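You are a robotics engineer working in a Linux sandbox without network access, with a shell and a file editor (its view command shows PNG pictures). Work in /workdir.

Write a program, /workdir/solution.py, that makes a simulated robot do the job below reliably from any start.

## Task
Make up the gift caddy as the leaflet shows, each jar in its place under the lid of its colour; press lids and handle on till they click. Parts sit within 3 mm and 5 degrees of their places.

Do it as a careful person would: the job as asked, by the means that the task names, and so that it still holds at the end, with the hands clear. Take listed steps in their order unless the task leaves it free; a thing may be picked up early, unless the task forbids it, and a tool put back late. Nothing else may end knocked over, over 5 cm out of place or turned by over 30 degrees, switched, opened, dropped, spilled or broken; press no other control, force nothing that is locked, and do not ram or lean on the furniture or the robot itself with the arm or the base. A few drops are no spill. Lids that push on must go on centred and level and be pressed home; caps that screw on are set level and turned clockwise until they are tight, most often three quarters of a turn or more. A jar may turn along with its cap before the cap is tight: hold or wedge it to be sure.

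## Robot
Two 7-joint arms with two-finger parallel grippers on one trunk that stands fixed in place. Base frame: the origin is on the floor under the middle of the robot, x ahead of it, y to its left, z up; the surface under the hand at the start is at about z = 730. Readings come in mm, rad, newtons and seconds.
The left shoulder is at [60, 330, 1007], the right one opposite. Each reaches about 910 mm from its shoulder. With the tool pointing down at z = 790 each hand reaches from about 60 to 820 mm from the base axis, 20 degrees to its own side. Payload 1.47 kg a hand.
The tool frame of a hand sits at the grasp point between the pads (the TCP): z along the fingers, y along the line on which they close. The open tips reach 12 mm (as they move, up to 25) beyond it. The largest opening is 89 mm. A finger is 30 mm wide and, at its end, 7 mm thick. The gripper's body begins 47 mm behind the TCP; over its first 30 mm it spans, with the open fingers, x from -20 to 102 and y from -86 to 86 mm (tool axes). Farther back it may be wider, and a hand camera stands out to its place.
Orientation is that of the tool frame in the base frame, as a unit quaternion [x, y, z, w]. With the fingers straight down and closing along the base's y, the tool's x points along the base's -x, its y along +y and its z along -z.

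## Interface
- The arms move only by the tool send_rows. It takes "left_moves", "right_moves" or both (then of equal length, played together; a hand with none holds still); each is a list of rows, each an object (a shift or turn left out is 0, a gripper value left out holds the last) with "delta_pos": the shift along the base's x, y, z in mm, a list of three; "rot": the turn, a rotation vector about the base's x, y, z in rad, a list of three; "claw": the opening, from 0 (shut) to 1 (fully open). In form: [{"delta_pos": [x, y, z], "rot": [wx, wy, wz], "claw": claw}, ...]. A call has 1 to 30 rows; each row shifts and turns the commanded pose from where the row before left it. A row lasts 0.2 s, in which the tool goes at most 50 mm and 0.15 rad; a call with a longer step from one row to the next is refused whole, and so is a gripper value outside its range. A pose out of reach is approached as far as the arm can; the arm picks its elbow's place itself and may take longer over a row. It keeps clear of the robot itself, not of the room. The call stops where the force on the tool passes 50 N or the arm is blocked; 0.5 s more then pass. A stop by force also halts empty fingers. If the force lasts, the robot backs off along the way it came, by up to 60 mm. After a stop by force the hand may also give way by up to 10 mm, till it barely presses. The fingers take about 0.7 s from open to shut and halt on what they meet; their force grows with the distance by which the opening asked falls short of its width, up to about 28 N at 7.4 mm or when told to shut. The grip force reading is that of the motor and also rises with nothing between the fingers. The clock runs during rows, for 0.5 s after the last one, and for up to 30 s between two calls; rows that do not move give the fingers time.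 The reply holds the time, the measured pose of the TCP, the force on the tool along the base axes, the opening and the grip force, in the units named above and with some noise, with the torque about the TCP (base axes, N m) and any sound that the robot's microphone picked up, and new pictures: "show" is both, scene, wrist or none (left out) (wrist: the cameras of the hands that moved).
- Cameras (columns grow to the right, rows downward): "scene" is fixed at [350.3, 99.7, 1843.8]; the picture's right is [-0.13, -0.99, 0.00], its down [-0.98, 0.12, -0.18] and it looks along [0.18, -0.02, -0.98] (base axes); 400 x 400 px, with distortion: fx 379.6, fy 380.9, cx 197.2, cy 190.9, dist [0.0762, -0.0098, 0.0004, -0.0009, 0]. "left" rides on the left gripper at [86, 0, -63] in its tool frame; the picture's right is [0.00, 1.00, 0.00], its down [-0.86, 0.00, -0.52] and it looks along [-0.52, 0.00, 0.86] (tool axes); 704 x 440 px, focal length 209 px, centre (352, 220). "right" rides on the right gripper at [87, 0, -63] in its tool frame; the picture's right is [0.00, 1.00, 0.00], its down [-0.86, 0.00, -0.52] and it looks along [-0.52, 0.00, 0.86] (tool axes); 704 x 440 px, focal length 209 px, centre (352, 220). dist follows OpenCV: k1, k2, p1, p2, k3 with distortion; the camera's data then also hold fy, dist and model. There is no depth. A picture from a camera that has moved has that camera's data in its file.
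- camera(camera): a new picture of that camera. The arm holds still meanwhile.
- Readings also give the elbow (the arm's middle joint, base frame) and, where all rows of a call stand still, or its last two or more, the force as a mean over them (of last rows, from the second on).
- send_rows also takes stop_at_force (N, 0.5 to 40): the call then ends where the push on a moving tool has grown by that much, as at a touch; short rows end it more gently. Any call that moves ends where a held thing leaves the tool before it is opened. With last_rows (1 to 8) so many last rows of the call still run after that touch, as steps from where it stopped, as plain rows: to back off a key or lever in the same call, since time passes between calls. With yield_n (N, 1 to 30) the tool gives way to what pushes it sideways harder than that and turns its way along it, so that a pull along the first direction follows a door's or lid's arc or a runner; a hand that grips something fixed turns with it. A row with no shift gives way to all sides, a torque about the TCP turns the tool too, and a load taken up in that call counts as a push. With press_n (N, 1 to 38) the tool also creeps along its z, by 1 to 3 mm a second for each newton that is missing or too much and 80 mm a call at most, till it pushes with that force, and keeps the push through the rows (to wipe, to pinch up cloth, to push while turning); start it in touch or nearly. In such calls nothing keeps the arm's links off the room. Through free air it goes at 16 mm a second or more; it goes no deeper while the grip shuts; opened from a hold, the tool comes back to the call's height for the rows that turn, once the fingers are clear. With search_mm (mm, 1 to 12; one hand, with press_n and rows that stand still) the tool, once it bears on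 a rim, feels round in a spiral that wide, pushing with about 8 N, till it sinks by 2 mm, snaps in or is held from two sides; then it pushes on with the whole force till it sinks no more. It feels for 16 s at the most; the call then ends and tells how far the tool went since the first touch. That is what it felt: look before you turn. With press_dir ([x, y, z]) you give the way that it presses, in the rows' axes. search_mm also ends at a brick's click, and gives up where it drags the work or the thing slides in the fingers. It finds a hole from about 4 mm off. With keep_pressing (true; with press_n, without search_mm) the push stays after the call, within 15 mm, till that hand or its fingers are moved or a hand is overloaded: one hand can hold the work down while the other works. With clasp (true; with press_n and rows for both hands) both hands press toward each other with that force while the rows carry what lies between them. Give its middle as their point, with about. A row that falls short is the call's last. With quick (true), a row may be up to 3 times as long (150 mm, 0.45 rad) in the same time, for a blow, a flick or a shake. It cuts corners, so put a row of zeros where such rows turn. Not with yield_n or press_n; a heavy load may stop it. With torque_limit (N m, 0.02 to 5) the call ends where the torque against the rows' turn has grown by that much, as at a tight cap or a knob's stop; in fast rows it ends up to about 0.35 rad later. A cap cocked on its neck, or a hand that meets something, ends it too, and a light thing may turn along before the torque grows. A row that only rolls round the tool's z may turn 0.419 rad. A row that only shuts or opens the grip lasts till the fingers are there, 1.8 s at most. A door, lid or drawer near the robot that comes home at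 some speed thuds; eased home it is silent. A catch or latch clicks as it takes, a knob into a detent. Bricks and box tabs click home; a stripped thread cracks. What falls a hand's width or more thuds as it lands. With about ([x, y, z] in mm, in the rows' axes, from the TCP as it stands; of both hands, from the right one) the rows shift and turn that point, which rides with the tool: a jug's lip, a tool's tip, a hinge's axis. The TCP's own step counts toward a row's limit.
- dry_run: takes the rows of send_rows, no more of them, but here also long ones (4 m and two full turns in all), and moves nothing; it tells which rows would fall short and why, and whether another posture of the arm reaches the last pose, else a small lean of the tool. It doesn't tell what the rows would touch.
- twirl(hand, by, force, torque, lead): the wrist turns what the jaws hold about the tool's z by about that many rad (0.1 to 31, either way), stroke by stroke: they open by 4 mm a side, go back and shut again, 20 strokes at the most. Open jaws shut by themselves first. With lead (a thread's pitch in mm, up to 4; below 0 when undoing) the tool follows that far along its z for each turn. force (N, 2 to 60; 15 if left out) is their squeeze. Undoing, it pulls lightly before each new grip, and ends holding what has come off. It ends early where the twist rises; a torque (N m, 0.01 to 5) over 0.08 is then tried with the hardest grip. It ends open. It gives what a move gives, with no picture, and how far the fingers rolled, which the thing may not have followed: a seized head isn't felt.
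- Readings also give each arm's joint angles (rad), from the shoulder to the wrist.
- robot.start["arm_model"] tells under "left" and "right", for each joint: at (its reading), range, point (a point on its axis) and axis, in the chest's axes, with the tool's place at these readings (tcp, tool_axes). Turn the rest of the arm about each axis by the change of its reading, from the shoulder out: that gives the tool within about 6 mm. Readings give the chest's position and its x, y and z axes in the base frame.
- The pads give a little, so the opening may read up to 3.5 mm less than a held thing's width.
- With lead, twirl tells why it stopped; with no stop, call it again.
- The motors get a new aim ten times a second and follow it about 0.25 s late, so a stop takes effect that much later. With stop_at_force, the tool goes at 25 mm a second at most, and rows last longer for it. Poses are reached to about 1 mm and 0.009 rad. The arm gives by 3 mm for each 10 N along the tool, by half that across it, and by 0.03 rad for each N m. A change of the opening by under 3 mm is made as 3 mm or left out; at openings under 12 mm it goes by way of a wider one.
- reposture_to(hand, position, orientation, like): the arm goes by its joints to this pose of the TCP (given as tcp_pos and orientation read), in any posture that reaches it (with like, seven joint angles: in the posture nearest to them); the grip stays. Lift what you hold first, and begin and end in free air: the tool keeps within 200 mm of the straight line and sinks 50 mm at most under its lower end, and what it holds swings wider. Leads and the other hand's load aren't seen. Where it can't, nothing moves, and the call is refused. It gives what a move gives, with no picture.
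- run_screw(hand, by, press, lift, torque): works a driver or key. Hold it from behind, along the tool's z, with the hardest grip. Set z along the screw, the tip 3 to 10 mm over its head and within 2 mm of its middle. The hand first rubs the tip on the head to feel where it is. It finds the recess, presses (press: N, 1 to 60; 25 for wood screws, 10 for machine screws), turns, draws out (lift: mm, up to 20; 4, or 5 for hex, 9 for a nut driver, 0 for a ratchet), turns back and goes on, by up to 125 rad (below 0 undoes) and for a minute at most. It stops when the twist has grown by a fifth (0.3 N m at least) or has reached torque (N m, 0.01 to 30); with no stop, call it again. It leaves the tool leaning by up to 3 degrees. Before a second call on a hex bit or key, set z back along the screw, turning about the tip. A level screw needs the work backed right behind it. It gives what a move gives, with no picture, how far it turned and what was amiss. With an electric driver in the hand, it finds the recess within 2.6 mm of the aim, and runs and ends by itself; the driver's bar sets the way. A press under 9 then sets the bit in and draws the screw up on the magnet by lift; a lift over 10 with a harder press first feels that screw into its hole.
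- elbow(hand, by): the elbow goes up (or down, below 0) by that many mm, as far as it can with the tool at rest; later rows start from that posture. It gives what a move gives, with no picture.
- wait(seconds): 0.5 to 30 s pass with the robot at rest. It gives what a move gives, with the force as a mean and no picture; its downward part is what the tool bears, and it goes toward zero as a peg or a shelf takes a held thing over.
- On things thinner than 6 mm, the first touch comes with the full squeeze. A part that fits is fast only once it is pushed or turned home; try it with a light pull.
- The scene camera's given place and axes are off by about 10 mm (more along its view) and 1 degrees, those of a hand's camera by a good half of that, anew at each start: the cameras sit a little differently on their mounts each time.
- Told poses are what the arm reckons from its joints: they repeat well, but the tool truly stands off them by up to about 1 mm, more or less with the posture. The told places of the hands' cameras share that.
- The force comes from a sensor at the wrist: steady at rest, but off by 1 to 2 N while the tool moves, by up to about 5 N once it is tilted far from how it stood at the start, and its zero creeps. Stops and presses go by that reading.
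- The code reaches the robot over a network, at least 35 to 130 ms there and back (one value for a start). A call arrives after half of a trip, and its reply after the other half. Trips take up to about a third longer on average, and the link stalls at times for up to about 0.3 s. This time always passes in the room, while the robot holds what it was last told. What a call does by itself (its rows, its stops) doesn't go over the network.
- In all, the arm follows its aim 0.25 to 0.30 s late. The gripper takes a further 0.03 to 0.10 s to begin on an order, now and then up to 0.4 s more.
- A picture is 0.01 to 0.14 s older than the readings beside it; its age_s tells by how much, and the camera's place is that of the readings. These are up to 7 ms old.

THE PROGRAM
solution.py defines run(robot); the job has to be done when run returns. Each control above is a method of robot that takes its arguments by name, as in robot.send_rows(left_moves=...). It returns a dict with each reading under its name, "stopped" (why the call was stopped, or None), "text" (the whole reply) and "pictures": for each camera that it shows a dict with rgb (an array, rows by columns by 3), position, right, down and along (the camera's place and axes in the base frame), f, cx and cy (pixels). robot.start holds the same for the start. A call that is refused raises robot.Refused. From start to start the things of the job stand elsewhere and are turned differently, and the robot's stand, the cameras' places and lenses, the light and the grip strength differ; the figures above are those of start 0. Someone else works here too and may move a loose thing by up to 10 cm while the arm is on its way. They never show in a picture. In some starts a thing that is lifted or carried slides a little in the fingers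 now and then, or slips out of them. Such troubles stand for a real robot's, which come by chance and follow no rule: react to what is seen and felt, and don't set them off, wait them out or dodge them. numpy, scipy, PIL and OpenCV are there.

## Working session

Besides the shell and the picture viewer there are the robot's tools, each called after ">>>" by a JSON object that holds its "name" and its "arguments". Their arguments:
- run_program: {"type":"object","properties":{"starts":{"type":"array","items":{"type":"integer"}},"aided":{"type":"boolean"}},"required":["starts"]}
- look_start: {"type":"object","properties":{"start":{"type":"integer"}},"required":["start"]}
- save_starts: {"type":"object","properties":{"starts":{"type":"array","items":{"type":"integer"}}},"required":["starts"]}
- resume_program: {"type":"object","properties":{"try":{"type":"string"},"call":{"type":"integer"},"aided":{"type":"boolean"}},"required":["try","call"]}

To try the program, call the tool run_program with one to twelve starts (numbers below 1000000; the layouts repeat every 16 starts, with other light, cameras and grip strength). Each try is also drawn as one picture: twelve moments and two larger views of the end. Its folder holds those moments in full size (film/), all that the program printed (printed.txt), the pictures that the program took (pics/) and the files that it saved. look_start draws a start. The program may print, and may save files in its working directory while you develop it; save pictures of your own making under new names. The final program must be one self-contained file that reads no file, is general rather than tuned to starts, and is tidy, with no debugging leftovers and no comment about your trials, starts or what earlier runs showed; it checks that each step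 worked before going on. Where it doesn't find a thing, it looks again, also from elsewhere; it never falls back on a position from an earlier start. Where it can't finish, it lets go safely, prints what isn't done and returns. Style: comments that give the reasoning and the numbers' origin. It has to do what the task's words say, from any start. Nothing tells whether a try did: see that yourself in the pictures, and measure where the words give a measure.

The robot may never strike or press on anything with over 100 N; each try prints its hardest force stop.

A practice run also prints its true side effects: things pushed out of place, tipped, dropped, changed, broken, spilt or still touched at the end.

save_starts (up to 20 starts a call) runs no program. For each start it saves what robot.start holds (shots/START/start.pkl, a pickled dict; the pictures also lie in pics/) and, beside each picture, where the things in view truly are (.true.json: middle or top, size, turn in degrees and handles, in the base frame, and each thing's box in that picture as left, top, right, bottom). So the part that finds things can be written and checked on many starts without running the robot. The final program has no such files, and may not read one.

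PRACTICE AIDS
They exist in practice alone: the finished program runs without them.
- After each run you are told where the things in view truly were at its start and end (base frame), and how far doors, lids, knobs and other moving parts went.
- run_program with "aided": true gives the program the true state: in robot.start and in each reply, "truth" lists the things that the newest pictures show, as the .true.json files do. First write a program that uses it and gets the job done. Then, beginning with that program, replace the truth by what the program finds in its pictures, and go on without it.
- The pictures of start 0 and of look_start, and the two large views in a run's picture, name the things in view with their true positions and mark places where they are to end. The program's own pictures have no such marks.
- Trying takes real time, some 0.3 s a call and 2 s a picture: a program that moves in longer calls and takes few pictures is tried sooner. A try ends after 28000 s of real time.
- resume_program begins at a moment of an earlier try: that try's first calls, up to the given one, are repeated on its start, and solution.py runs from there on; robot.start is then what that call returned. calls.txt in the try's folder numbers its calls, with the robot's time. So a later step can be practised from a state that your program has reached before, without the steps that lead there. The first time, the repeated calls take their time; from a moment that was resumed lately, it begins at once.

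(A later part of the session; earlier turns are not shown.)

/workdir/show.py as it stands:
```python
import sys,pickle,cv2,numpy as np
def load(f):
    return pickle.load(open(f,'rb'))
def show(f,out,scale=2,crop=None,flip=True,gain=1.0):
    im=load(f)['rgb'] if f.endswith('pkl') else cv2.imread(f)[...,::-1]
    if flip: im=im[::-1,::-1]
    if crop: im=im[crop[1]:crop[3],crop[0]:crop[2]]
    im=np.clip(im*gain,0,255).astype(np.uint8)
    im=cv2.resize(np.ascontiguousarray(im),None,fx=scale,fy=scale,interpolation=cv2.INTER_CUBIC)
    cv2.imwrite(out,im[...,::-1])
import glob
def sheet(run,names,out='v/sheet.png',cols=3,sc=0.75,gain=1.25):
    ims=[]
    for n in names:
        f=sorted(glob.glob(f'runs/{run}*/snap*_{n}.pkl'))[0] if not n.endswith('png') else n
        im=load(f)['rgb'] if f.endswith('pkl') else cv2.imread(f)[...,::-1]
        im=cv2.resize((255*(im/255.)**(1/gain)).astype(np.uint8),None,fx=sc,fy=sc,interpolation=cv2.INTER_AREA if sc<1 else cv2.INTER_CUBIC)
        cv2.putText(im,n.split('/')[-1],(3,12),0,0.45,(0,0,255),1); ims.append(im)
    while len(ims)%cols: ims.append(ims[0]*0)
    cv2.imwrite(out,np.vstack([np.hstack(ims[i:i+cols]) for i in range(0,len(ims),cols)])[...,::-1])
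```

```bash
cd /workdir && grep -v '^TXT' runs/009_start0/printed.txt | cut -c1-230 | sed 's/stopped in row/SIR/; s/(right hand): the force on the tool changed by as mu//' | head -105; python -c "
from show import *
sheet('009',['doneLidgreen','doneLidorange','hovCardL','hovCardR','hovCard2L','doneCardL','preHan','gripHan','hovHanL','hovHanR','inHanL','doneHanL'])"
```

```text
191.8 l ln [ 450.  250. 1000.] e[-0.1  0.1  0.1] F[0.2, 0.0, 0.1] T[0.03, 0.03, -0.02] o62.4 g0.0  []
192.8 r ln [ 520.2 -219.3  999.9] e[ 0.  -0.2  0.2] F[0.0, 0.7, 0.0] T[-0.1, 0.01, 0.0] o78.0 g0.1  []
194.5 r go [ 586.7 -104.   867.7] e[-0.4 -0.4 -0.5] F[0.0, 0.1, 0.0] T[-0.02, -0.02, 0.01] o78.0 g0.1  []
195.6 r ln [ 586.7 -104.   807.7] e[0.1 0.  0.1] F[0.0, 0.3, -0.1] T[-0.04, -0.01, 0.0] o78.0 g0.0  []
198.2 r ln [ 586.7 -104.   757.7] e[-0.1  0.   0.3] F[0.0, 0.3, 0.2] T[-0.04, 0.01, 0.0] o78.0 g0.0  []
200.0 r ln [ 586.7 -104.   757.7] e[-0.4 -0.2  0.3] F[-0.1, 0.6, 0.2] T[-0.07, -0.01, -0.01] o57.6 g27.9  []
201.8 r ln [ 586.7 -104.   867.7] e[ 0.1 -0.4 -0.1] F[0.1, 0.3, -0.3] T[-0.04, -0.01, -0.01] o57.6 g27.8  []
203.8 r ln [750.8   2.8 873.7] e[-0.   0.2  0.9] F[-0.2, 0.3, 0.2] T[-0.05, -0.02, -0.01] o57.6 g27.7  []
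205.1 r ln [750.8   2.8 836.7] e[-0.5  0.2  0.6] F[0.1, -0.2, 0.0] T[0.02, 0.02, 0.02] o57.6 g27.6  []
207.6 r ln [750.8   2.8 817.7] e[0.3 0.2 7.4] F[0.0, 0.4, 0.6] T[-0.09, 0.01, -0.01] o57.6 g27.5 SIR 10  []
210.0 r ln [751.1   3.  825.1] e[2.2 1.1 0. ] F[-4.3, -1.6, 14.8] T[-0.03, 0.0, 0.0] o57.6 g27.9  []
212.4 r ln [753.3   4.1 825.1] e[ 1.4  0.8 -1.2] F[-6.0, -2.2, 21.8] T[0.17, 0.04, 0.05] o57.6 g28.2  [('heard', 'snap')]
214.8 r ln [754.7   4.9 823.9] e[  1.5   1.7 -12.1] F[-6.3, -1.6, 27.5] T[0.15, -0.02, 0.05] o56.7 g26.2  []
217.8 r ln [756.2   6.6 811.8] e[  1.6   1.  -18.8] F[-3.9, -0.5, 3.2] T[-0.08, -0.01, -0.06] o56.4 g25.0 SIR 9 (right hand): the arm was blocked (hand on something  [('stops so far', 1)]
219.2 r ln [757.8   7.6 793. ] e[-0.3  0.3  0.1] F[-0.6, 1.5, 0.5] T[-0.05, 0.0, -0.01] o66.0 g0.1  [('stops so far', 1)]
220.2 r ln [757.8   7.6 853. ] e[ 1.  -0.3 -0.9] F[-0.2, 0.6, -0.2] T[-0.09, -0.02, -0.03] o66.3 g0.0  [('stops so far', 1)]
222.6 r go [ 480 -200 1000] e[ 0.  -0.3  0.1] F[0.0, 0.5, -0.3] T[-0.08, 0.02, 0.0] o66.3 g0.0  [('stops so far', 1)]
223.6 r ln [ 480. -200. 1000.] e[ 0.1 -0.2  0. ] F[-0.2, 0.3, -0.3] T[-0.06, -0.01, 0.0] o78.3 g0.1  [('stops so far', 1)]
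225.4 r go [ 715.7 -121.   867.7] e[ 0.6 -0.2 -0.4] F[-0.4, 0.4, -0.4] T[-0.04, -0.09, 0.0] o78.3 g0.1  [('stops so far', 1)]
226.4 r ln [ 715.7 -121.   807.7] e[ 0.3 -0.5  0.4] F[0.0, 0.7, 0.0] T[-0.09, -0.02, -0.03] o78.3 g0.0  [('stops so far', 1)]
229.0 r ln [ 715.7 -121.   757.7] e[-0.2 -0.3  0.5] F[0.2, 0.5, 0.4] T[-0.07, 0.05, -0.01] o78.3 g0.0  [('stops so far', 1)]
231.0 r ln [ 715.7 -121.   757.7] e[-0.4 -0.3  0.4] F[0.1, 0.6, 0.6] T[-0.07, 0.03, -0.01] o57.6 g27.7  [('stops so far', 1)]
233.0 r ln [ 715.7 -121.   867.7] e[-0.1  0.4  0.3] F[0.0, 0.6, 0.0] T[-0.08, 0.01, -0.01] o57.6 g27.6  [('stops so far', 1)]
235.4 r ln [679.8  74.8 873.7] e[-0.2  0.2  0.1] F[-0.1, 0.3, -0.1] T[-0.05, 0.01, 0.0] o57.6 g27.4  [('stops so far', 1)]
236.6 r ln [679.8  74.8 836.7] e[-0.  -0.3 -0. ] F[-0.3, 0.6, 0.2] T[-0.11, -0.01, -0.02] o57.6 g27.5  [('stops so far', 1)]
239.2 r ln [679.8  74.8 817.7] e[0.3 0.3 7.9] F[-0.4, 0.3, 0.5] T[-0.06, -0.03, 0.0] o57.6 g27.4 SIR 10  [('stops so far', 1)]
240.5 r ln [680.1  75.1 819.6] e[1.2 0.3 5.9] F[-2.2, -0.9, 6.4] T[-0.1, 0.04, 0.0] o57.6 g27.4  [('stops so far', 1)]
241.7 r ln [680.1  75.1 813.6] e[ 1.7  0.8 11.7] F[-3.1, -1.9, 12.0] T[0.0, 0.01, 0.02] o57.6 g27.0  [('stops so far', 1)]
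242.9 r ln [680.1  75.1 807.6] e[ 2.9  1.7 16.9] F[-4.0, -1.9, 16.9] T[0.03, 0.01, 0.02] o57.6 g28.3  [('heard', 'snap'), ('stops so far', 1)]
244.2 r ln [680.1  75.1 801.6] e[ 2.6  3.1 18.3] F[-4.9, -2.1, 19.1] T[0.04, 0.04, 0.08] o57.3 g27.2  [('stops so far', 1)]
245.4 r ln [680.1  75.1 795.6] e[ 3.7  3.9 24.1] F[-6.0, -2.9, 24.2] T[0.02, 0.07, 0.04] o57.3 g27.6  [('stops so far', 1)]
246.6 r ln [680.1  75.1 789.6] e[ 4.3  4.6 29.1] F[-7.0, -2.8, 27.9] T[0.14, -0.01, 0.06] o56.7 g26.7  [('stops so far', 1)]
247.8 r ln [680.1  75.1 783.6] e[ 5.1  4.7 27.7] F[-5.2, -1.3, 26.9] T[0.04, 0.02, 0.04] o56.7 g26.3  [('stops so far', 1)]
248.6 r ln [685.2  79.8 811.3] e[0.2 0.4 0.8] F[1.1, 1.4, 1.4] T[0.0, -0.14, 0.0] o56.7 g25.5  [('stops so far', 1)]
249.7 r ln [685.2  79.8 811.3] e[ 0.3 -0.5 -0.5] F[-0.1, 0.7, 0.0] T[-0.12, -0.01, -0.01] o66.0 g0.0  [('stops so far', 1)]
250.8 r ln [685.2  79.8 871.3] e[-0.1 -0.3 -0.1] F[0.1, 0.7, 0.0] T[-0.1, 0.02, 0.0] o66.0 g0.1  [('stops so far', 1)]
252.9 r go [ 480 -200 1000] e[ 0.  -0.4  0.3] F[0.0, 0.7, -0.2] T[-0.11, 0.01, 0.01] o66.0 g0.0  [('stops so far', 1)]
253.9 r ln [ 480. -200. 1000.] e[-0.1 -0.3  0.3] F[-0.1, 0.5, -0.2] T[-0.08, 0.0, 0.01] o78.0 g0.0  [('stops so far', 1)]
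255.3 r go [ 602.3 -198.   866.1] e[ 0.  -0.1 -0.4] F[0.2, 0.7, -0.4] T[-0.1, 0.03, 0.0] o78.0 g0.0  [('stops so far', 1)]
256.5 r ln [ 602.3 -198.   806.1] e[0.1 0.4 0.7] F[0.2, 0.6, 0.3] T[-0.09, 0.03, 0.0] o78.0 g0.0  [('stops so far', 1)]
259.1 r ln [ 602.3 -198.   756.1] e[0.3 0.1 0.1] F[0.0, 0.4, 0.3] T[-0.06, 0.0, 0.01] o78.0 g0.2  [('stops so far', 1)]
260.7 r ln [ 602.3 -198.   756.1] e[0.3 0.  0.2] F[0.0, 0.6, 0.1] T[-0.08, 0.0, 0.0] o57.9 g27.6  [('stops so far', 1)]
262.5 r ln [ 602.3 -198.   866.1] e[-0.3 -0.2 -0. ] F[0.0, 0.5, -0.2] T[-0.07, 0.0, 0.0] o57.9 g28.2  [('stops so far', 1)]
264.6 r ln [682.4   5.4 872.1] e[-0.7  0.  -0.3] F[0.2, 0.5, -0.1] T[-0.09, 0.02, 0.01] o57.9 g27.8  [('stops so far', 1)]
265.8 r ln [682.4   5.4 835.1] e[-0.1  0.6  0.8] F[0.1, 0.5, -0.2] T[-0.08, 0.02, 0.01] o57.9 g27.9  [('stops so far', 1)]
268.2 r ln [682.4   5.4 816.1] e[-0.1  0.4  7.6] F[0.0, 0.4, 0.6] T[-0.07, 0.02, 0.01] o57.9 g28.0 SIR 9 c [('stops so far', 1)]
269.3 r ln [682.3   5.8 823.7] e[-0.1 -0.1 -0.1] F[0.2, 0.6, 0.2] T[-0.1, 0.03, 0.0] o66.0 g0.1  [('stops so far', 1)]
270.3 r ln [682.3   5.8 883.7] e[-0.3  0.   0.1] F[0.2, 0.2, -0.2] T[-0.04, 0.04, 0.01] o66.0 g0.1  [('stops so far', 1)]
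271.8 r ln [682.3   5.8 883.7] e[-0.1 -0.3  0.1] F[0.2, 0.3, -0.1] T[-0.05, 0.04, 0.0] o0.0 g22.4  [('stops so far', 1)]
273.4 r ln [682.    5.  851.1] e[-0.3 -0.   0.8] F[0.2, 0.5, 0.1] T[-0.08, 0.03, 0.01] o0.0 g22.9  [('stops so far', 1)]
276.1 r ln [682.    5.  830.1] e[0.5 0.2 8.3] F[0.0, 1.0, 0.7] T[-0.12, 0.04, 0.0] o0.0 g21.8 SIR 11  [('stops so far', 1)]
278.5 r ln [682.5   5.2 838.4] e[ 1.1  0.1 -1.4] F[-4.5, -2.6, 15.0] T[-0.3, 0.26, 0.0] o0.0 g21.9  [('heard', 'snap'), ('stops so far', 1)]
281.0 r ln [683.6   5.3 837. ] e[ 1.   1.3 -0.1] F[-5.1, -2.7, 21.4] T[-0.32, 0.35, 0.01] o0.0 g22.8  [('stops so far', 1)]
283.4 r ln [684.6   6.6 836.9] e[ 2.2  0.8 -0.2] F[-7.4, -3.7, 29.0] T[-0.41, 0.43, 0.02] o0.0 g22.0  [('stops so far', 1)]
285.8 r ln [686.8   7.4 836.7] e[ 1.4  1.1 -0.1] F[-8.0, -4.2, 37.5] T[-0.48, 0.49, 0.03] o0.0 g21.7  [('stops so far', 1)]
287.7 r ln [688.2   8.5 896.6] e[ -6.7  -4.  -37.7] F[0.4, 0.2, -0.1] T[-0.05, 0.07, 0.02] o0.0 g22.0  [('stops so far', 1)]
289.6 r go [ 480 -200 1000] e[-0.2 -0.2 -0.8] F[0.5, 0.5, -0.2] T[-0.08, 0.08, 0.01] o0.0 g22.3  [('stops so far', 1)]
290.9 l ln [ 450.  250. 1000.] e[-0.2 -0.2 -0.1] F[0.0, -0.1, -0.2] T[0.02, -0.01, 0.0] o23.7 g0.1  [('stops so far', 1)]
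293.9 l go [806.6 347.  874.4] e[0.2 0.4 0.1] F[0.0, 0.3, -0.4] T[-0.04, 0.0, -0.02] o23.7 g0.0  [('stops so far', 1)]
296.9 l ln [806.6 347.  814.4] e[ 0.1 -0.2 -0.4] F[-0.3, 0.3, 0.0] T[-0.04, -0.04, 0.0] o23.7 g0.2  [('stops so far', 1)]
298.2 l ln [806.6 347.  814.4] e[-1.8 -0.2  0.1] F[-3.3, 0.2, 1.0] T[-0.04, 0.27, -0.01] o3.3 g24.8  [('stops so far', 1)]
300.1 l ln [806.6 347.  844.4] e[0.3 0.1 0.5] F[-0.3, 0.3, -0.1] T[-0.02, -0.04, 0.0] o2.4 g24.8  [('stops so far', 1)]
301.3 l ln [806.6 347.  924.4] e[ -2.7  -0.2 -17.7] F[0.2, 0.1, 0.2] T[-0.02, 0.04, -0.01] o2.4 g24.6  [('stops so far', 1)]
303.9 l ln [638.6 102.  924.4] e[ -2.4   1.  -17.8] F[0.6, 0.2, 0.1] T[0.0, 0.09, -0.01] o2.4 g24.4  [('stops so far', 1)]
304.9 l ln [638.6 102.  864.4] e[-1.1 -0.6 -8.6] F[-3.5, 2.4, 13.6] T[0.06, 0.16, 0.02] o2.7 g25.0  [('stops so far', 1)]
307.6 r go [480 -90 880] e[-0.4 -0.3 -1.1] F[0.6, 0.9, 0.0] T[-0.13, 0.08, 0.0] o0.0 g22.4  [('stops so far', 1)]
308.8 l ln [638.6 102.  836.4] e[-1.4 -0.7 19.3] F[-0.1, 0.4, 0.2] T[-0.06, 0.05, -0.01] o2.4 g24.8 SIR 1 (left hand): the force on the tool changed by as much [('stops so far', 1)]
310.1 l ln [638.6 102.  806.4] e[-1.7 -0.5 49.3] F[-0.3, 0.5, 0.0] T[-0.08, -0.04, -0.01] o2.4 g24.4 SIR 3 (left hand): the force on the tool changed by as much [('stops so far', 1)]
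311.1 l ln [636.9 101.5 855.7] e[-1.   0.   0.2] F[0.1, 0.4, -0.1] T[-0.07, 0.02, -0.01] o9.9 g0.0  [('stops so far', 1)]
312.2 l ln [636.9 101.5 915.7] e[-1.4  0.  -1. ] F[-0.1, 0.0, -0.5] T[0.02, -0.03, 0.0] o9.9 g0.1  [('stops so far', 1)]
314.7 l go [ 450  250 1000] e[-0.7 -0.2 -0.2] F[0.1, 0.2, 0.1] T[-0.03, 0.0, 0.0] o9.9 g0.0  [('stops so far', 1)]
318.1 r go [ 480 -200 1000] e[ 0.   0.  -0.5] F[0.0, 0.7, -0.3] T[-0.12, 0.02, 0.01] o0.0 g22.4  [('stops so far', 1)]
319.4 r ln [ 480. -200. 1000.] e[ 0.   0.  -0.5] F[0.1, 0.9, -0.6] T[-0.15, 0.03, 0.01] o50.4 g0.1  [('stops so far', 1)]
321.5 r go [ 638.1 -290.   941.8] e[ 0.3  0.6 -0.4] F[-0.4, 1.1, -0.1] T[-0.13, -0.08, -0.07] o50.4 g0.1  [('stops so far', 1)]
324.8 r ln [ 638.1 -290.   881.8] e[-0.2  0.4  0. ] F[-0.3, 0.5, -0.1] T[-0.06, -0.06, -0.02] o50.4 g0.1  [('stops so far', 1)]
326.0 r ln [ 638.1 -290.   881.8] e[-0.3  0.4 -0.1] F[-0.4, 0.5, -0.1] T[-0.05, -0.06, -0.01] o15.9 g28.3  [('stops so far', 1)]
327.9 r ln [ 638.1 -290.   941.8] e[0.1 1.  0.4] F[-0.4, 0.9, -0.4] T[-0.09, -0.06, -0.05] o15.9 g27.9  [('stops so far', 1)]
329.2 r ln [ 638.1 -290.  1001.8] e[-0.2  0.5 -0.1] F[0.0, 0.8, -0.9] T[-0.1, -0.05, -0.05] o15.9 g28.2  [('stops so far', 1)]
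332.9 r ln [720.5  63.1 991.8] e[-1.6  1.  -0.9] F[-0.5, 1.0, -0.7] T[-0.13, 0.0, -0.01] o15.9 g27.9  [('stops so far', 1)]
334.1 r ln [720.5  63.1 936.8] e[-0.1 -0.   0. ] F[0.1, 0.7, -0.7] T[-0.12, 0.06, 0.03] o15.9 g27.7  [('stops so far', 1)]
336.3 l go [520 300 900] e[ 0.2  0.6 -0.2] F[-0.2, 1.0, 0.0] T[-0.09, -0.03, -0.04] o9.9 g0.0  [('stops so far', 1)]
339.0 r ln [720.5  63.1 871.8] e[ 0.7 -0.3 44.9] F[-0.2, 0.4, 0.3] T[-0.09, 0.03, 0.01] o15.9 g28.0 SIR 10  [('stops so far', 1)]
341.6 r ln [721.2  62.8 916.7] e[ 0.1  0.  -0.2] F[-1.3, -0.3, 10.2] T[-0.2, 0.16, 0.02] o15.9 g28.1  [('stops so far', 1)]
344.0 r ln [721.3  62.8 916.5] e[ 1.9  0.  -0.6] F[-1.9, -2.0, 19.2] T[0.02, 0.3, 0.02] o16.5 g27.7  [('stops so far', 1)]
346.4 r ln [723.2  62.8 915.9] e[ 1.6  0.4 -3.2] F[-2.7, -1.7, 28.2] T[0.24, 0.34, 0.03] o16.5 g28.2  [('stops so far', 1)]
348.8 r ln [724.8  63.2 912.7] e[  1.7   1.6 -27.3] F[-0.5, 1.3, 27.9] T[0.01, 0.13, -0.06] o16.5 g27.6  [('stops so far', 1)]
```

View /workdir/v/sheet.png

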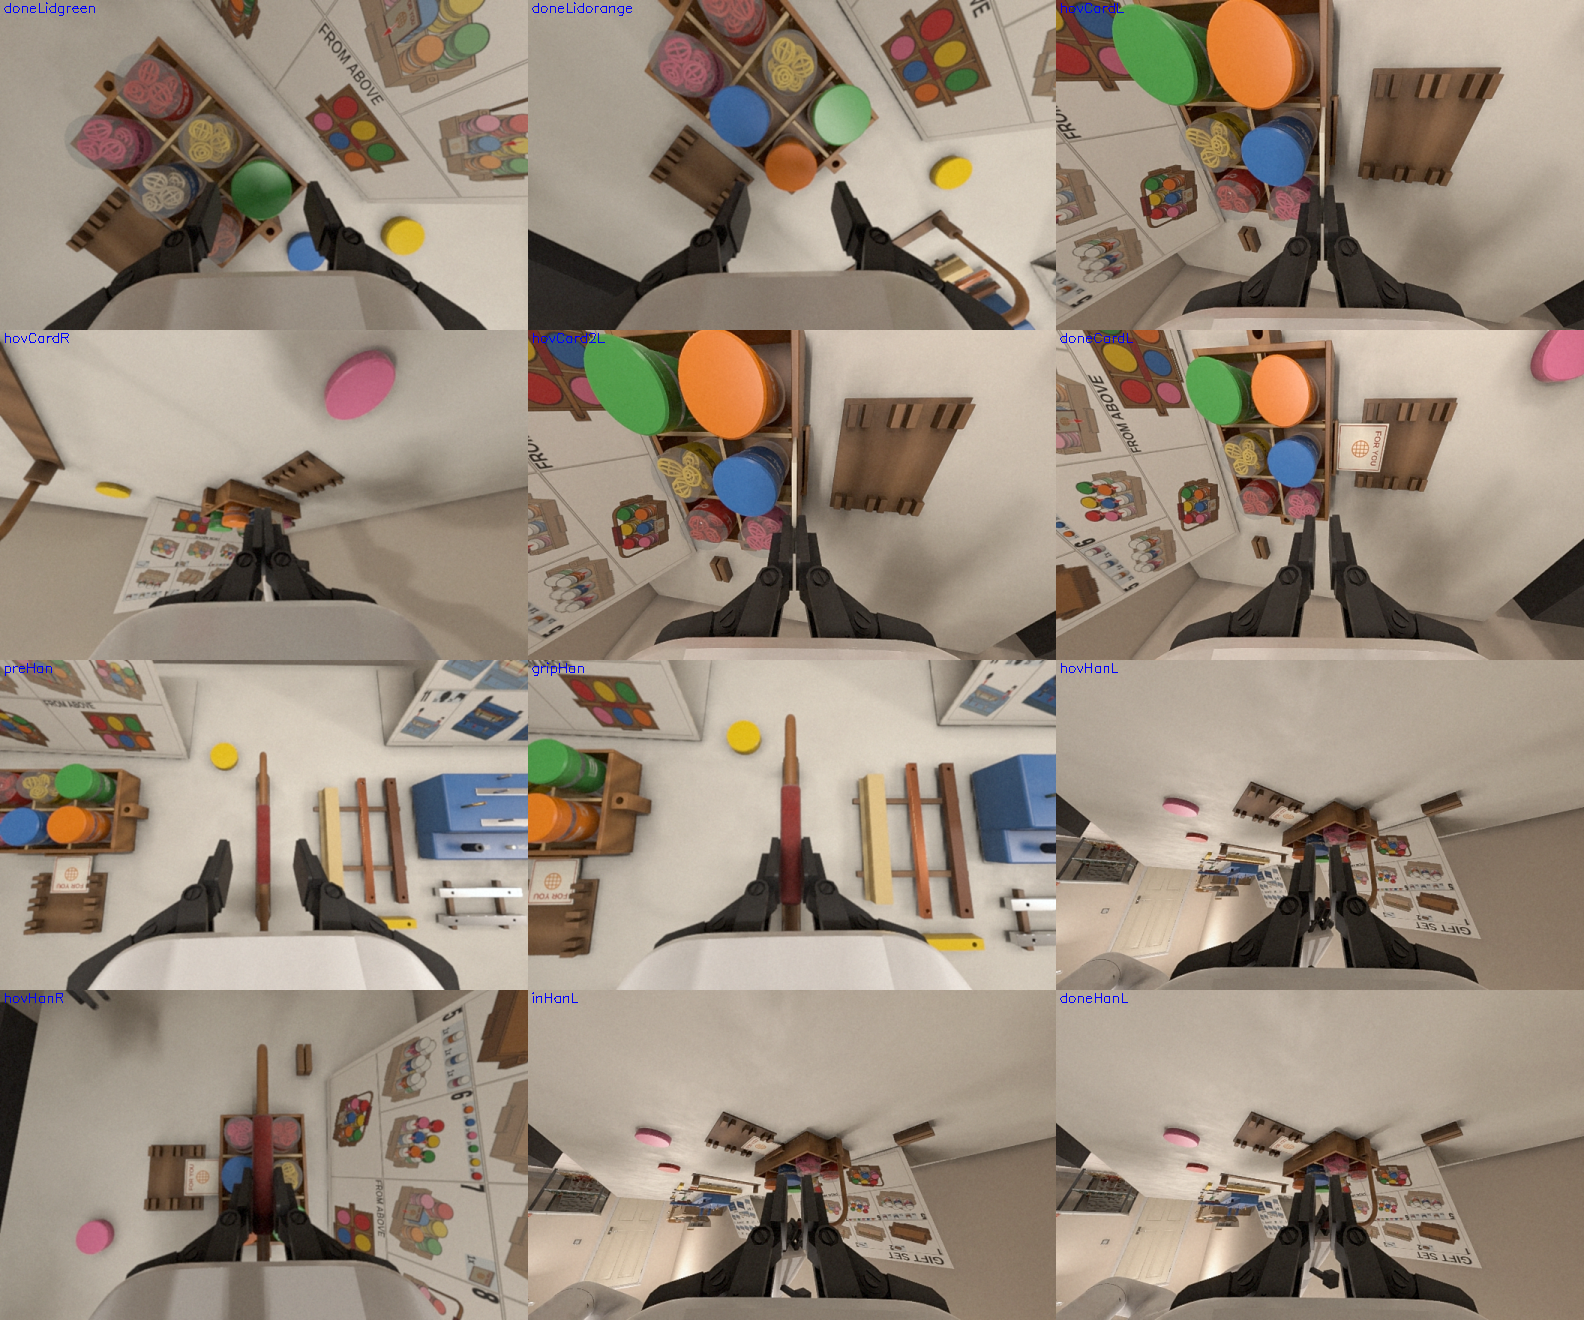

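```bash
cd /workdir
df -h /workdir /tmp | cat; du -sh runs; ls runs/007_start0/*.pkl | sed 's/.*snap_//' | tr '\n' ' '; python -c "
import pickle;print(list(pickle.load(open('cal0.pkl','rb'))))"; ls runs/009_start0/pics | head -5; head -12 runs/009_start0/calls.txt | cut -c1-200
```

```text
Filesystem      Size  Used Avail Use% Mounted on
/dev/vda        252G  1.7G   80G   3% /
/dev/vda        252G  1.7G   80G   3% /
190M	runs
000_preLongL.pkl 001_preLongR.pkl 002_gripLongL.pkl 003_gripLongR.pkl 004_hovLongL.pkl 005_hovLongR.pkl 006_doneLongL.pkl 007_doneLongR.pkl 008_hovShortL.pkl 009_hovShortR.pkl 010_doneShortL.pkl 011_doneShortR.pkl 012_hovShortL.pkl 013_hovShortR.pkl 014_doneShortL.pkl 015_doneShortR.pkl 016_preJarred.pkl 017_hovJarred.pkl 018_doneJarred.pkl 019_preJaryellow.pkl 020_hovJaryellow.pkl 021_doneJaryellow.pkl 022_preJargreen.pkl 023_hovJargreen.pkl 024_doneJargreen.pkl 025_preJarpink.pkl 026_hovJarpink.pkl 027_doneJarpink.pkl 028_preJarblue.pkl 029_hovJarblue.pkl 030_doneJarblue.pkl 031_preJarorange.pkl 032_hovJarorange.pkl 033_doneJarorange.pkl ['l_leaf3', 'l_leafA3', 'l_leafB3', 'l_leafC3', 'l_leafD3', 'l_caddy3', 'l_caddy23', 'l_rack3', 'l_card3', 'l_jars3', 'l_l904', 'l_l1804', 'l_ov4', 'l_c04', 'l_c14', 'l_c24', 'l_c34', 'l_c44', 'l_c54', 'l_rack04', 'l_rack14', 'l_rack24', 'l_card04', 'l_card14', 'l_jar04', 'l_jar14', 'l_near4', 'l_park4', 'r_handle3', 'r_handle23', 'r_lid3', 'r_r904', 'r_r1804', 'r_ov4', 'r_h04', 'r_h14', 'r_h24', 'r_h34', 'r_l04', 'r_c64', 'r_c74', 'r_park4']
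174_right.json
174_right.png
198_right.json
198_right.png
212_right.json
1 3.8 s reposture_to
2 7.9 s reposture_to
3 11.1 s reposture_to
4 13.7 s reposture_to
5 15.0 s send_rows
6 15.0 s camera
7 15.1 s camera
8 18.5 s send_rows
9 19.8 s send_rows
10 19.8 s camera
11 19.9 s camera
12 21.3 s send_rows
```

```bash
cd /workdir && python - <<'E'
import cv2,numpy as np,pickle
ims=[]
for s in range(16):
    d=pickle.load(open(f'shots/{s}/start.pkl','rb'))
    ims.append(cv2.resize(d['pictures']['left']['rgb'][::-1,::-1].copy(),None,fx=.55,fy=.55,interpolation=cv2.INTER_AREA))
    print(s,d['left_tcp_pos'],d['right_tcp_pos'],np.round(d['left_joint angles'],1),np.round(d['right_joint angles'],1),d['left_elbow'])
cv2.imwrite('v/a.png',np.vstack([np.hstack(ims[i:i+4]) for i in range(0,16,4)])[...,::-1])
E
```

```text
0 [461.9, 204.0, 1061.7] [574.3, -214.0, 975.8] [ 1.2 -0.3 -0.8  2.  -0.2  1.4 -2.7] [-0.9  0.7  1.5  1.7 -0.7  1.4 -2.4] [75.9, 385.9, 1299.0]
1 [407.9, 218.7, 1066.2] [453.6, -91.0, 1003.4] [ 0.9 -0.4 -0.5  2.1 -0.2  1.4 -2.6] [ 0.4 -0.1  0.1  2.   0.   1.2 -2.6] [26.2, 409.1, 1292.0]
2 [417.0, 200.5, 1044.7] [423.1, -187.2, 1072.0] [ 0.4 -0.3 -0.1  2.2 -0.   1.3 -2.8] [ 1.4 -0.5 -0.8  2.  -0.4  1.5 -2.4] [18.9, 355.0, 1301.1]
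3 [463.4, 295.1, 1015.7] [454.3, -89.8, 978.8] [ 0.9 -0.3 -0.7  2.2 -0.2  1.3 -2.8] [ 0.4 -0.   0.1  2.   0.   1.1 -2.6] [51.1, 400.0, 1296.0]
4 [467.2, 258.6, 990.9] [366.5, -138.6, 1077.2] [ 0.7 -0.2 -0.5  2.2 -0.1  1.2 -2.9] [ 1.1 -0.4 -0.4  2.1 -0.2  1.4 -2.4] [59.0, 362.8, 1303.0]
5 [378.5, 266.6, 1070.6] [503.8, -108.8, 1004.4] [ 0.7 -0.6 -0.3  2.2 -0.2  1.5 -2.8] [ 0.1  0.1  0.4  1.9 -0.   1.2 -2.7] [-20.0, 414.0, 1280.9]
6 [373.6, 273.3, 1079.6] [457.2, -71.3, 1035.8] [ 0.5 -0.6 -0.3  2.2 -0.1  1.5 -2.8] [ 0.5 -0.   0.1  1.9  0.   1.3 -2.6] [-31.1, 399.9, 1281.0]
7 [434.1, 310.9, 994.4] [441.9, -135.1, 985.0] [ 0.7 -0.4 -0.6  2.3 -0.2  1.2 -2.9] [ 0.9 -0.2 -0.4  2.1 -0.1  1.1 -2.6] [21.1, 405.0, 1293.2]
8 [376.9, 269.4, 1071.5] [382.9, -83.1, 1078.7] [ 0.5 -0.6 -0.3  2.2 -0.1  1.4 -2.8] [ 0.8 -0.2 -0.1  2.  -0.   1.4 -2.5] [-28.9, 396.9, 1282.9]
9 [553.5, 356.2, 1041.0] [385.4, -70.4, 1070.2] [ 1.8 -0.6 -1.5  1.7 -0.6  1.5 -2.8] [ 0.6 -0.2  0.   2.   0.   1.4 -2.5] [142.0, 466.0, 1258.9]
10 [458.7, 272.4, 987.9] [378.8, -100.5, 1068.9] [ 1.  -0.3 -0.8  2.2 -0.2  1.2 -2.8] [ 0.9 -0.3 -0.2  2.  -0.1  1.4 -2.5] [56.9, 400.0, 1296.1]
11 [424.5, 322.1, 1048.4] [458.9, -57.4, 985.2] [ 0.9 -0.5 -0.7  2.2 -0.3  1.4 -2.8] [ 0.5  0.   0.1  2.  -0.   1.2 -2.5] [14.0, 435.0, 1281.9]
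12 [412.9, 209.4, 1052.8] [428.4, -175.1, 1073.1] [ 0.7 -0.4 -0.3  2.2 -0.1  1.4 -2.7] [ 1.5 -0.5 -0.8  2.  -0.3  1.5 -2.4] [21.1, 378.9, 1298.0]
13 [374.4, 272.5, 1084.1] [454.7, -88.0, 1015.4] [ 1.  -0.7 -0.6  2.2 -0.3  1.6 -2.6] [ 0.5 -0.   0.1  2.   0.   1.2 -2.6] [4.9, 474.1, 1262.0]
14 [412.3, 210.1, 1084.0] [447.2, -119.1, 998.6] [ 0.9 -0.4 -0.5  2.1 -0.2  1.5 -2.6] [ 0.6 -0.1 -0.1  2.1 -0.   1.2 -2.6] [34.9, 405.0, 1293.9]
15 [464.2, 264.4, 978.9] [452.4, -98.2, 998.5] [ 0.4 -0.2 -0.2  2.2 -0.   1.1 -2.9] [ 0.5 -0.1  0.   2.   0.   1.2 -2.6] [54.0, 344.0, 1304.0]
```

View /workdir/v/a.png

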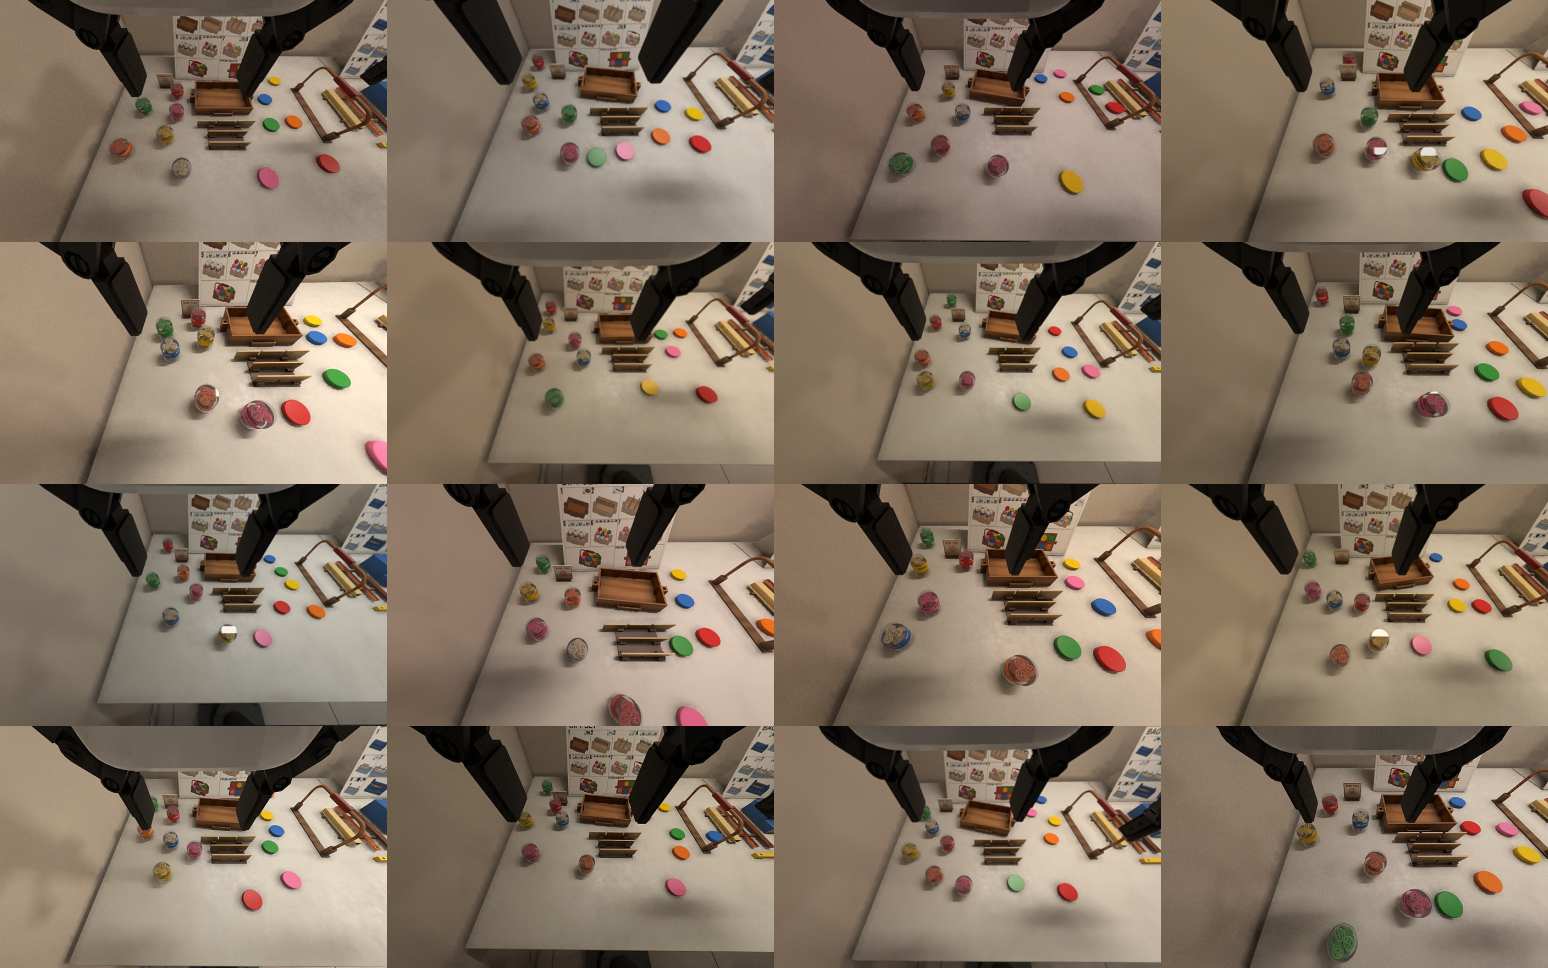

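```bash
cd /workdir && python - <<'E'
import numpy as np,pickle
from scipy.spatial.transform import Rotation as Rot
np.set_printoptions(precision=2,suppress=True,linewidth=170)
for s in range(16):
    d=pickle.load(open(f'shots/{s}/start.pkl','rb'))
    o=[]
    for h in('left','right'):
        p=d['pictures'][h]; R=Rot.from_quat(d[h+'_orientation']).as_matrix()
        C=np.array([p['right'],p['down'],p['along']]).T
        o+=[R.T@(np.array(p['position'])-d[h+'_tcp_pos']),R.T@C[:,2],R.T@C[:,0],p['f'],p['cx'],p['cy'],p['rgb'].shape[:2],p.get('dist')]
    print(s,*o)
print(p.keys()); print([k for k in d])
E
```

```text
0 [ 86.   -0.2 -63.9] [-0.52 -0.    0.86] [-0.  1.  0.] 209.1 352.0 220.0 (440, 704) None [ 86.7   -0.47 -64.2 ] [-0.52 -0.    0.86] [0. 1. 0.] 209.1 352.0 220.0 (440, 704) None
1 [ 86.4    0.13 -63.6 ] [-0.52  0.    0.86] [ 0.  1. -0.] 209.1 352.0 220.0 (440, 704) None [ 86.97   0.07 -64.47] [-0.52  0.    0.86] [ 0.  1. -0.] 209.1 352.0 220.0 (440, 704) None
2 [ 86.1  -0.5 -63.9] [-0.52  0.    0.86] [0. 1. 0.] 209.1 352.0 220.0 (440, 704) None [ 85.7   -0.53 -64.7 ] [-0.52  0.    0.86] [ 0.  1. -0.] 209.1 352.0 220.0 (440, 704) None
3 [ 86.1   0.4 -63.7] [-0.52 -0.    0.86] [-0.  1.  0.] 209.1 352.0 220.0 (440, 704) None [ 86.93   0.6  -64.13] [-0.52  0.    0.86] [ 0.  1. -0.] 209.1 352.0 220.0 (440, 704) None
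4 [ 86.4  -0.5 -63.8] [-0.52  0.    0.86] [ 0.  1. -0.] 209.1 352.0 220.0 (440, 704) None [ 85.7  -0.6 -64. ] [-0.52 -0.    0.85] [0. 1. 0.] 209.1 352.0 220.0 (440, 704) None
5 [ 85.9   0.1 -63.7] [-0.52  0.    0.86] [-0.  1. -0.] 209.1 352.0 220.0 (440, 704) None [ 85.8   0.6 -64.3] [-0.52 -0.    0.86] [-0.  1. -0.] 209.1 352.0 220.0 (440, 704) None
6 [ 86.4  -0.5 -63.6] [-0.52  0.    0.86] [ 0.  1. -0.] 209.1 352.0 220.0 (440, 704) None [ 85.8  -0.6 -64.3] [-0.52  0.    0.86] [-0.  1. -0.] 209.1 352.0 220.0 (440, 704) None
7 [ 86.3   0.2 -63.6] [-0.52 -0.    0.86] [0. 1. 0.] 209.1 352.0 220.0 (440, 704) None [ 86.4   0.4 -64.3] [-0.52 -0.    0.86] [-0.  1.  0.] 209.1 352.0 220.0 (440, 704) None
8 [ 86.47  -0.22 -63.77] [-0.52 -0.    0.86] [-0.  1.  0.] 209.1 352.0 220.0 (440, 704) None [ 86.1   -0.24 -64.1 ] [-0.52 -0.    0.86] [-0.  1.  0.] 209.1 352.0 220.0 (440, 704) None
9 [ 86.27  -0.43 -64.07] [-0.52 -0.    0.86] [-0.  1.  0.] 209.1 352.0 220.0 (440, 704) None [ 85.87  -0.8  -64.47] [-0.52 -0.    0.86] [0. 1. 0.] 209.1 352.0 220.0 (440, 704) None
10 [ 85.73   0.57 -63.53] [-0.52  0.    0.86] [ 0.  1. -0.] 209.1 352.0 220.0 (440, 704) None [ 86.2   0.8 -64.3] [-0.52  0.    0.86] [-0.  1. -0.] 209.1 352.0 220.0 (440, 704) None
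11 [ 86.73   0.27 -63.83] [-0.52 -0.    0.86] [-0.  1. -0.] 209.1 352.0 220.0 (440, 704) None [ 86.57  -0.33 -64.17] [-0.52 -0.    0.86] [-0.  1. -0.] 209.1 352.0 220.0 (440, 704) None
12 [ 86.3  -0.6 -63.9] [-0.52 -0.    0.85] [-0.  1.  0.] 209.1 352.0 220.0 (440, 704) None [ 85.77  -0.8  -64.67] [-0.52 -0.    0.85] [-0.  1.  0.] 209.1 352.0 220.0 (440, 704) None
13 [ 86.7  -0.4 -63.7] [-0.52  0.    0.86] [ 0.  1. -0.] 209.1 352.0 220.0 (440, 704) None [ 86.37  -0.53 -64.27] [-0.52  0.    0.86] [ 0.  1. -0.] 209.1 352.0 220.0 (440, 704) None
14 [ 86.5   0.4 -63.9] [-0.52  0.    0.86] [ 0.  1. -0.] 209.1 352.0 220.0 (440, 704) None [ 87.1   0.3 -64.3] [-0.52  0.    0.86] [ 0.  1. -0.] 209.1 352.0 220.0 (440, 704) None
15 [ 86.63  -0.17 -63.63] [-0.52 -0.    0.86] [-0.  1.  0.] 209.1 352.0 220.0 (440, 704) None [ 86.4  -0.3 -63.9] [-0.52 -0.    0.86] [-0.  1.  0.] 209.1 352.0 220.0 (440, 704) None
dict_keys(['position', 'right', 'down', 'along', 'f', 'cx', 'cy', 'age_s', 'rgb'])
['stopped', 'text', 't', 'left_tcp_pos', 'left_orientation', 'left_force', 'left_wrist_torque', 'left_opening', 'left_finger_force', 'left_joint angles', 'left_elbow', 'right_tcp_pos', 'right_orientation', 'right_force', 'right_wrist_torque', 'right_opening', 'right_finger_force', 'right_joint angles', 'right_elbow', 'chest position', 'chest axes', 'pictures', 'arm_model']
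```

```bash
cd /workdir && python - <<'E'
import numpy as np,pickle,glob
from scipy.spatial.transform import Rotation as Rot
np.set_printoptions(precision=2,suppress=True,linewidth=170)
for f in sorted(glob.glob('runs/009*/snap*'))+sorted(glob.glob('runs/007*/snap*'))[::3]:
    p=pickle.load(open(f,'rb'));R=Rot.from_quat(p['quat']).as_matrix()
    C=np.array([p['right'],p['down'],p['along']]).T
    print(f[-22:],p['hand'],R.T@(np.array(p['position'])-p['tcp']),np.degrees(Rot.from_matrix(R.T@C).as_euler('zyx')),p['age_s'])
E
```

```text
p_000_doneLidgreen.pkl right [ 86.39   0.43 -63.39] [ 89.95 -31.17   0.05] 0.015
ap_001_doneLidblue.pkl right [ 86.73   0.22 -64.19] [ 89.87 -31.16  -0.04] 0.038
_002_doneLidorange.pkl right [ 86.41   0.17 -64.35] [ 89.99 -31.1   -0.08] 0.023
_003_doneLidorange.pkl right [ 86.82   0.61 -64.52] [ 90.05 -31.17  -0.01] 0.02
/snap_004_gripCard.pkl left [ 86.4    0.12 -63.85] [ 90.03 -31.12  -0.1 ] 0.038
/snap_005_hovCardL.pkl left [ 86.41   0.12 -63.92] [ 89.97 -31.09  -0.04] 0.035
/snap_006_hovCardR.pkl right [ 86.64   0.16 -63.85] [ 90.35 -31.19   0.18] 0.033
snap_007_hovCard2L.pkl left [ 86.5    0.04 -63.8 ] [ 89.97 -31.15  -0.09] 0.028
snap_008_hovCard2R.pkl right [ 86.52  -0.29 -64.08] [ 90.07 -31.01   0.13] 0.016
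snap_009_doneCardL.pkl left [ 86.59   0.09 -64.5 ] [ 90.09 -31.15   0.1 ] 0.042
snap_010_doneCardR.pkl right [ 86.54  -0.08 -64.22] [ 90.07 -31.01   0.13] 0.04
t0/snap_011_preHan.pkl right [ 87.5    0.77 -63.67] [ 90.01 -31.19  -0.01] 0.02
0/snap_012_gripHan.pkl right [ 87.76   0.77 -63.84] [ 90.01 -31.14  -0.01] 0.044
rt0/snap_013_upHan.pkl right [ 87.48   0.89 -63.81] [ 90.13 -31.15   0.01] 0.015
0/snap_014_hovHanL.pkl left [ 85.26  -0.85 -64.08] [ 90.05 -31.    -0.02] 0.036
0/snap_015_hovHanR.pkl right [ 86.96  -0.41 -64.38] [ 90.01 -31.18   0.05] 0.014
t0/snap_016_inHanL.pkl left [ 86.04  -0.31 -63.98] [ 89.93 -31.1   -0.12] 0.032
t0/snap_017_inHanR.pkl right [ 86.87  -0.01 -63.95] [ 90.04 -31.08   0.  ] 0.02
/snap_018_doneHanL.pkl left [ 85.61  -0.7  -63.8 ] [ 89.96 -31.14  -0.13] 0.031
/snap_019_doneHanR.pkl right [ 86.97  -0.2  -64.21] [ 90.   -31.14   0.03] 0.019
/snap_000_preLongL.pkl left [ 86.52   0.24 -64.18] [ 90.07 -31.1    0.02] 0.045
snap_003_gripLongR.pkl right [ 86.8   -0.42 -64.12] [ 90.07 -31.08  -0.06] 0.043
snap_006_doneLongL.pkl left [ 86.44   0.11 -63.69] [ 89.94 -31.14  -0.01] 0.04
snap_009_hovShortR.pkl right [ 87.15  -0.35 -64.43] [ 90.05 -31.08  -0.07] 0.046
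snap_012_hovShortL.pkl left [ 85.92   0.24 -64.27] [ 90.02 -31.16   0.02] 0.041
nap_015_doneShortR.pkl right [ 87.07  -0.29 -64.41] [ 90.04 -31.08  -0.08] 0.036
nap_018_doneJarred.pkl left [ 86.86   0.3  -64.34] [ 89.93 -31.12  -0.05] 0.043
_021_doneJaryellow.pkl left [ 86.65   0.47 -64.07] [ 90.01 -31.1   -0.02] 0.046
p_024_doneJargreen.pkl left [ 86.52   0.55 -63.69] [ 89.92 -31.18  -0.05] 0.037
ap_027_doneJarpink.pkl left [ 86.54   0.43 -64.36] [ 89.99 -31.12   0.03] 0.039
ap_030_doneJarblue.pkl left [ 86.53   0.48 -63.98] [ 90.04 -31.21   0.06] 0.028
_033_doneJarorange.pkl left [ 86.81   0.41 -64.64] [ 89.96 -31.13   0.02] 0.043
```

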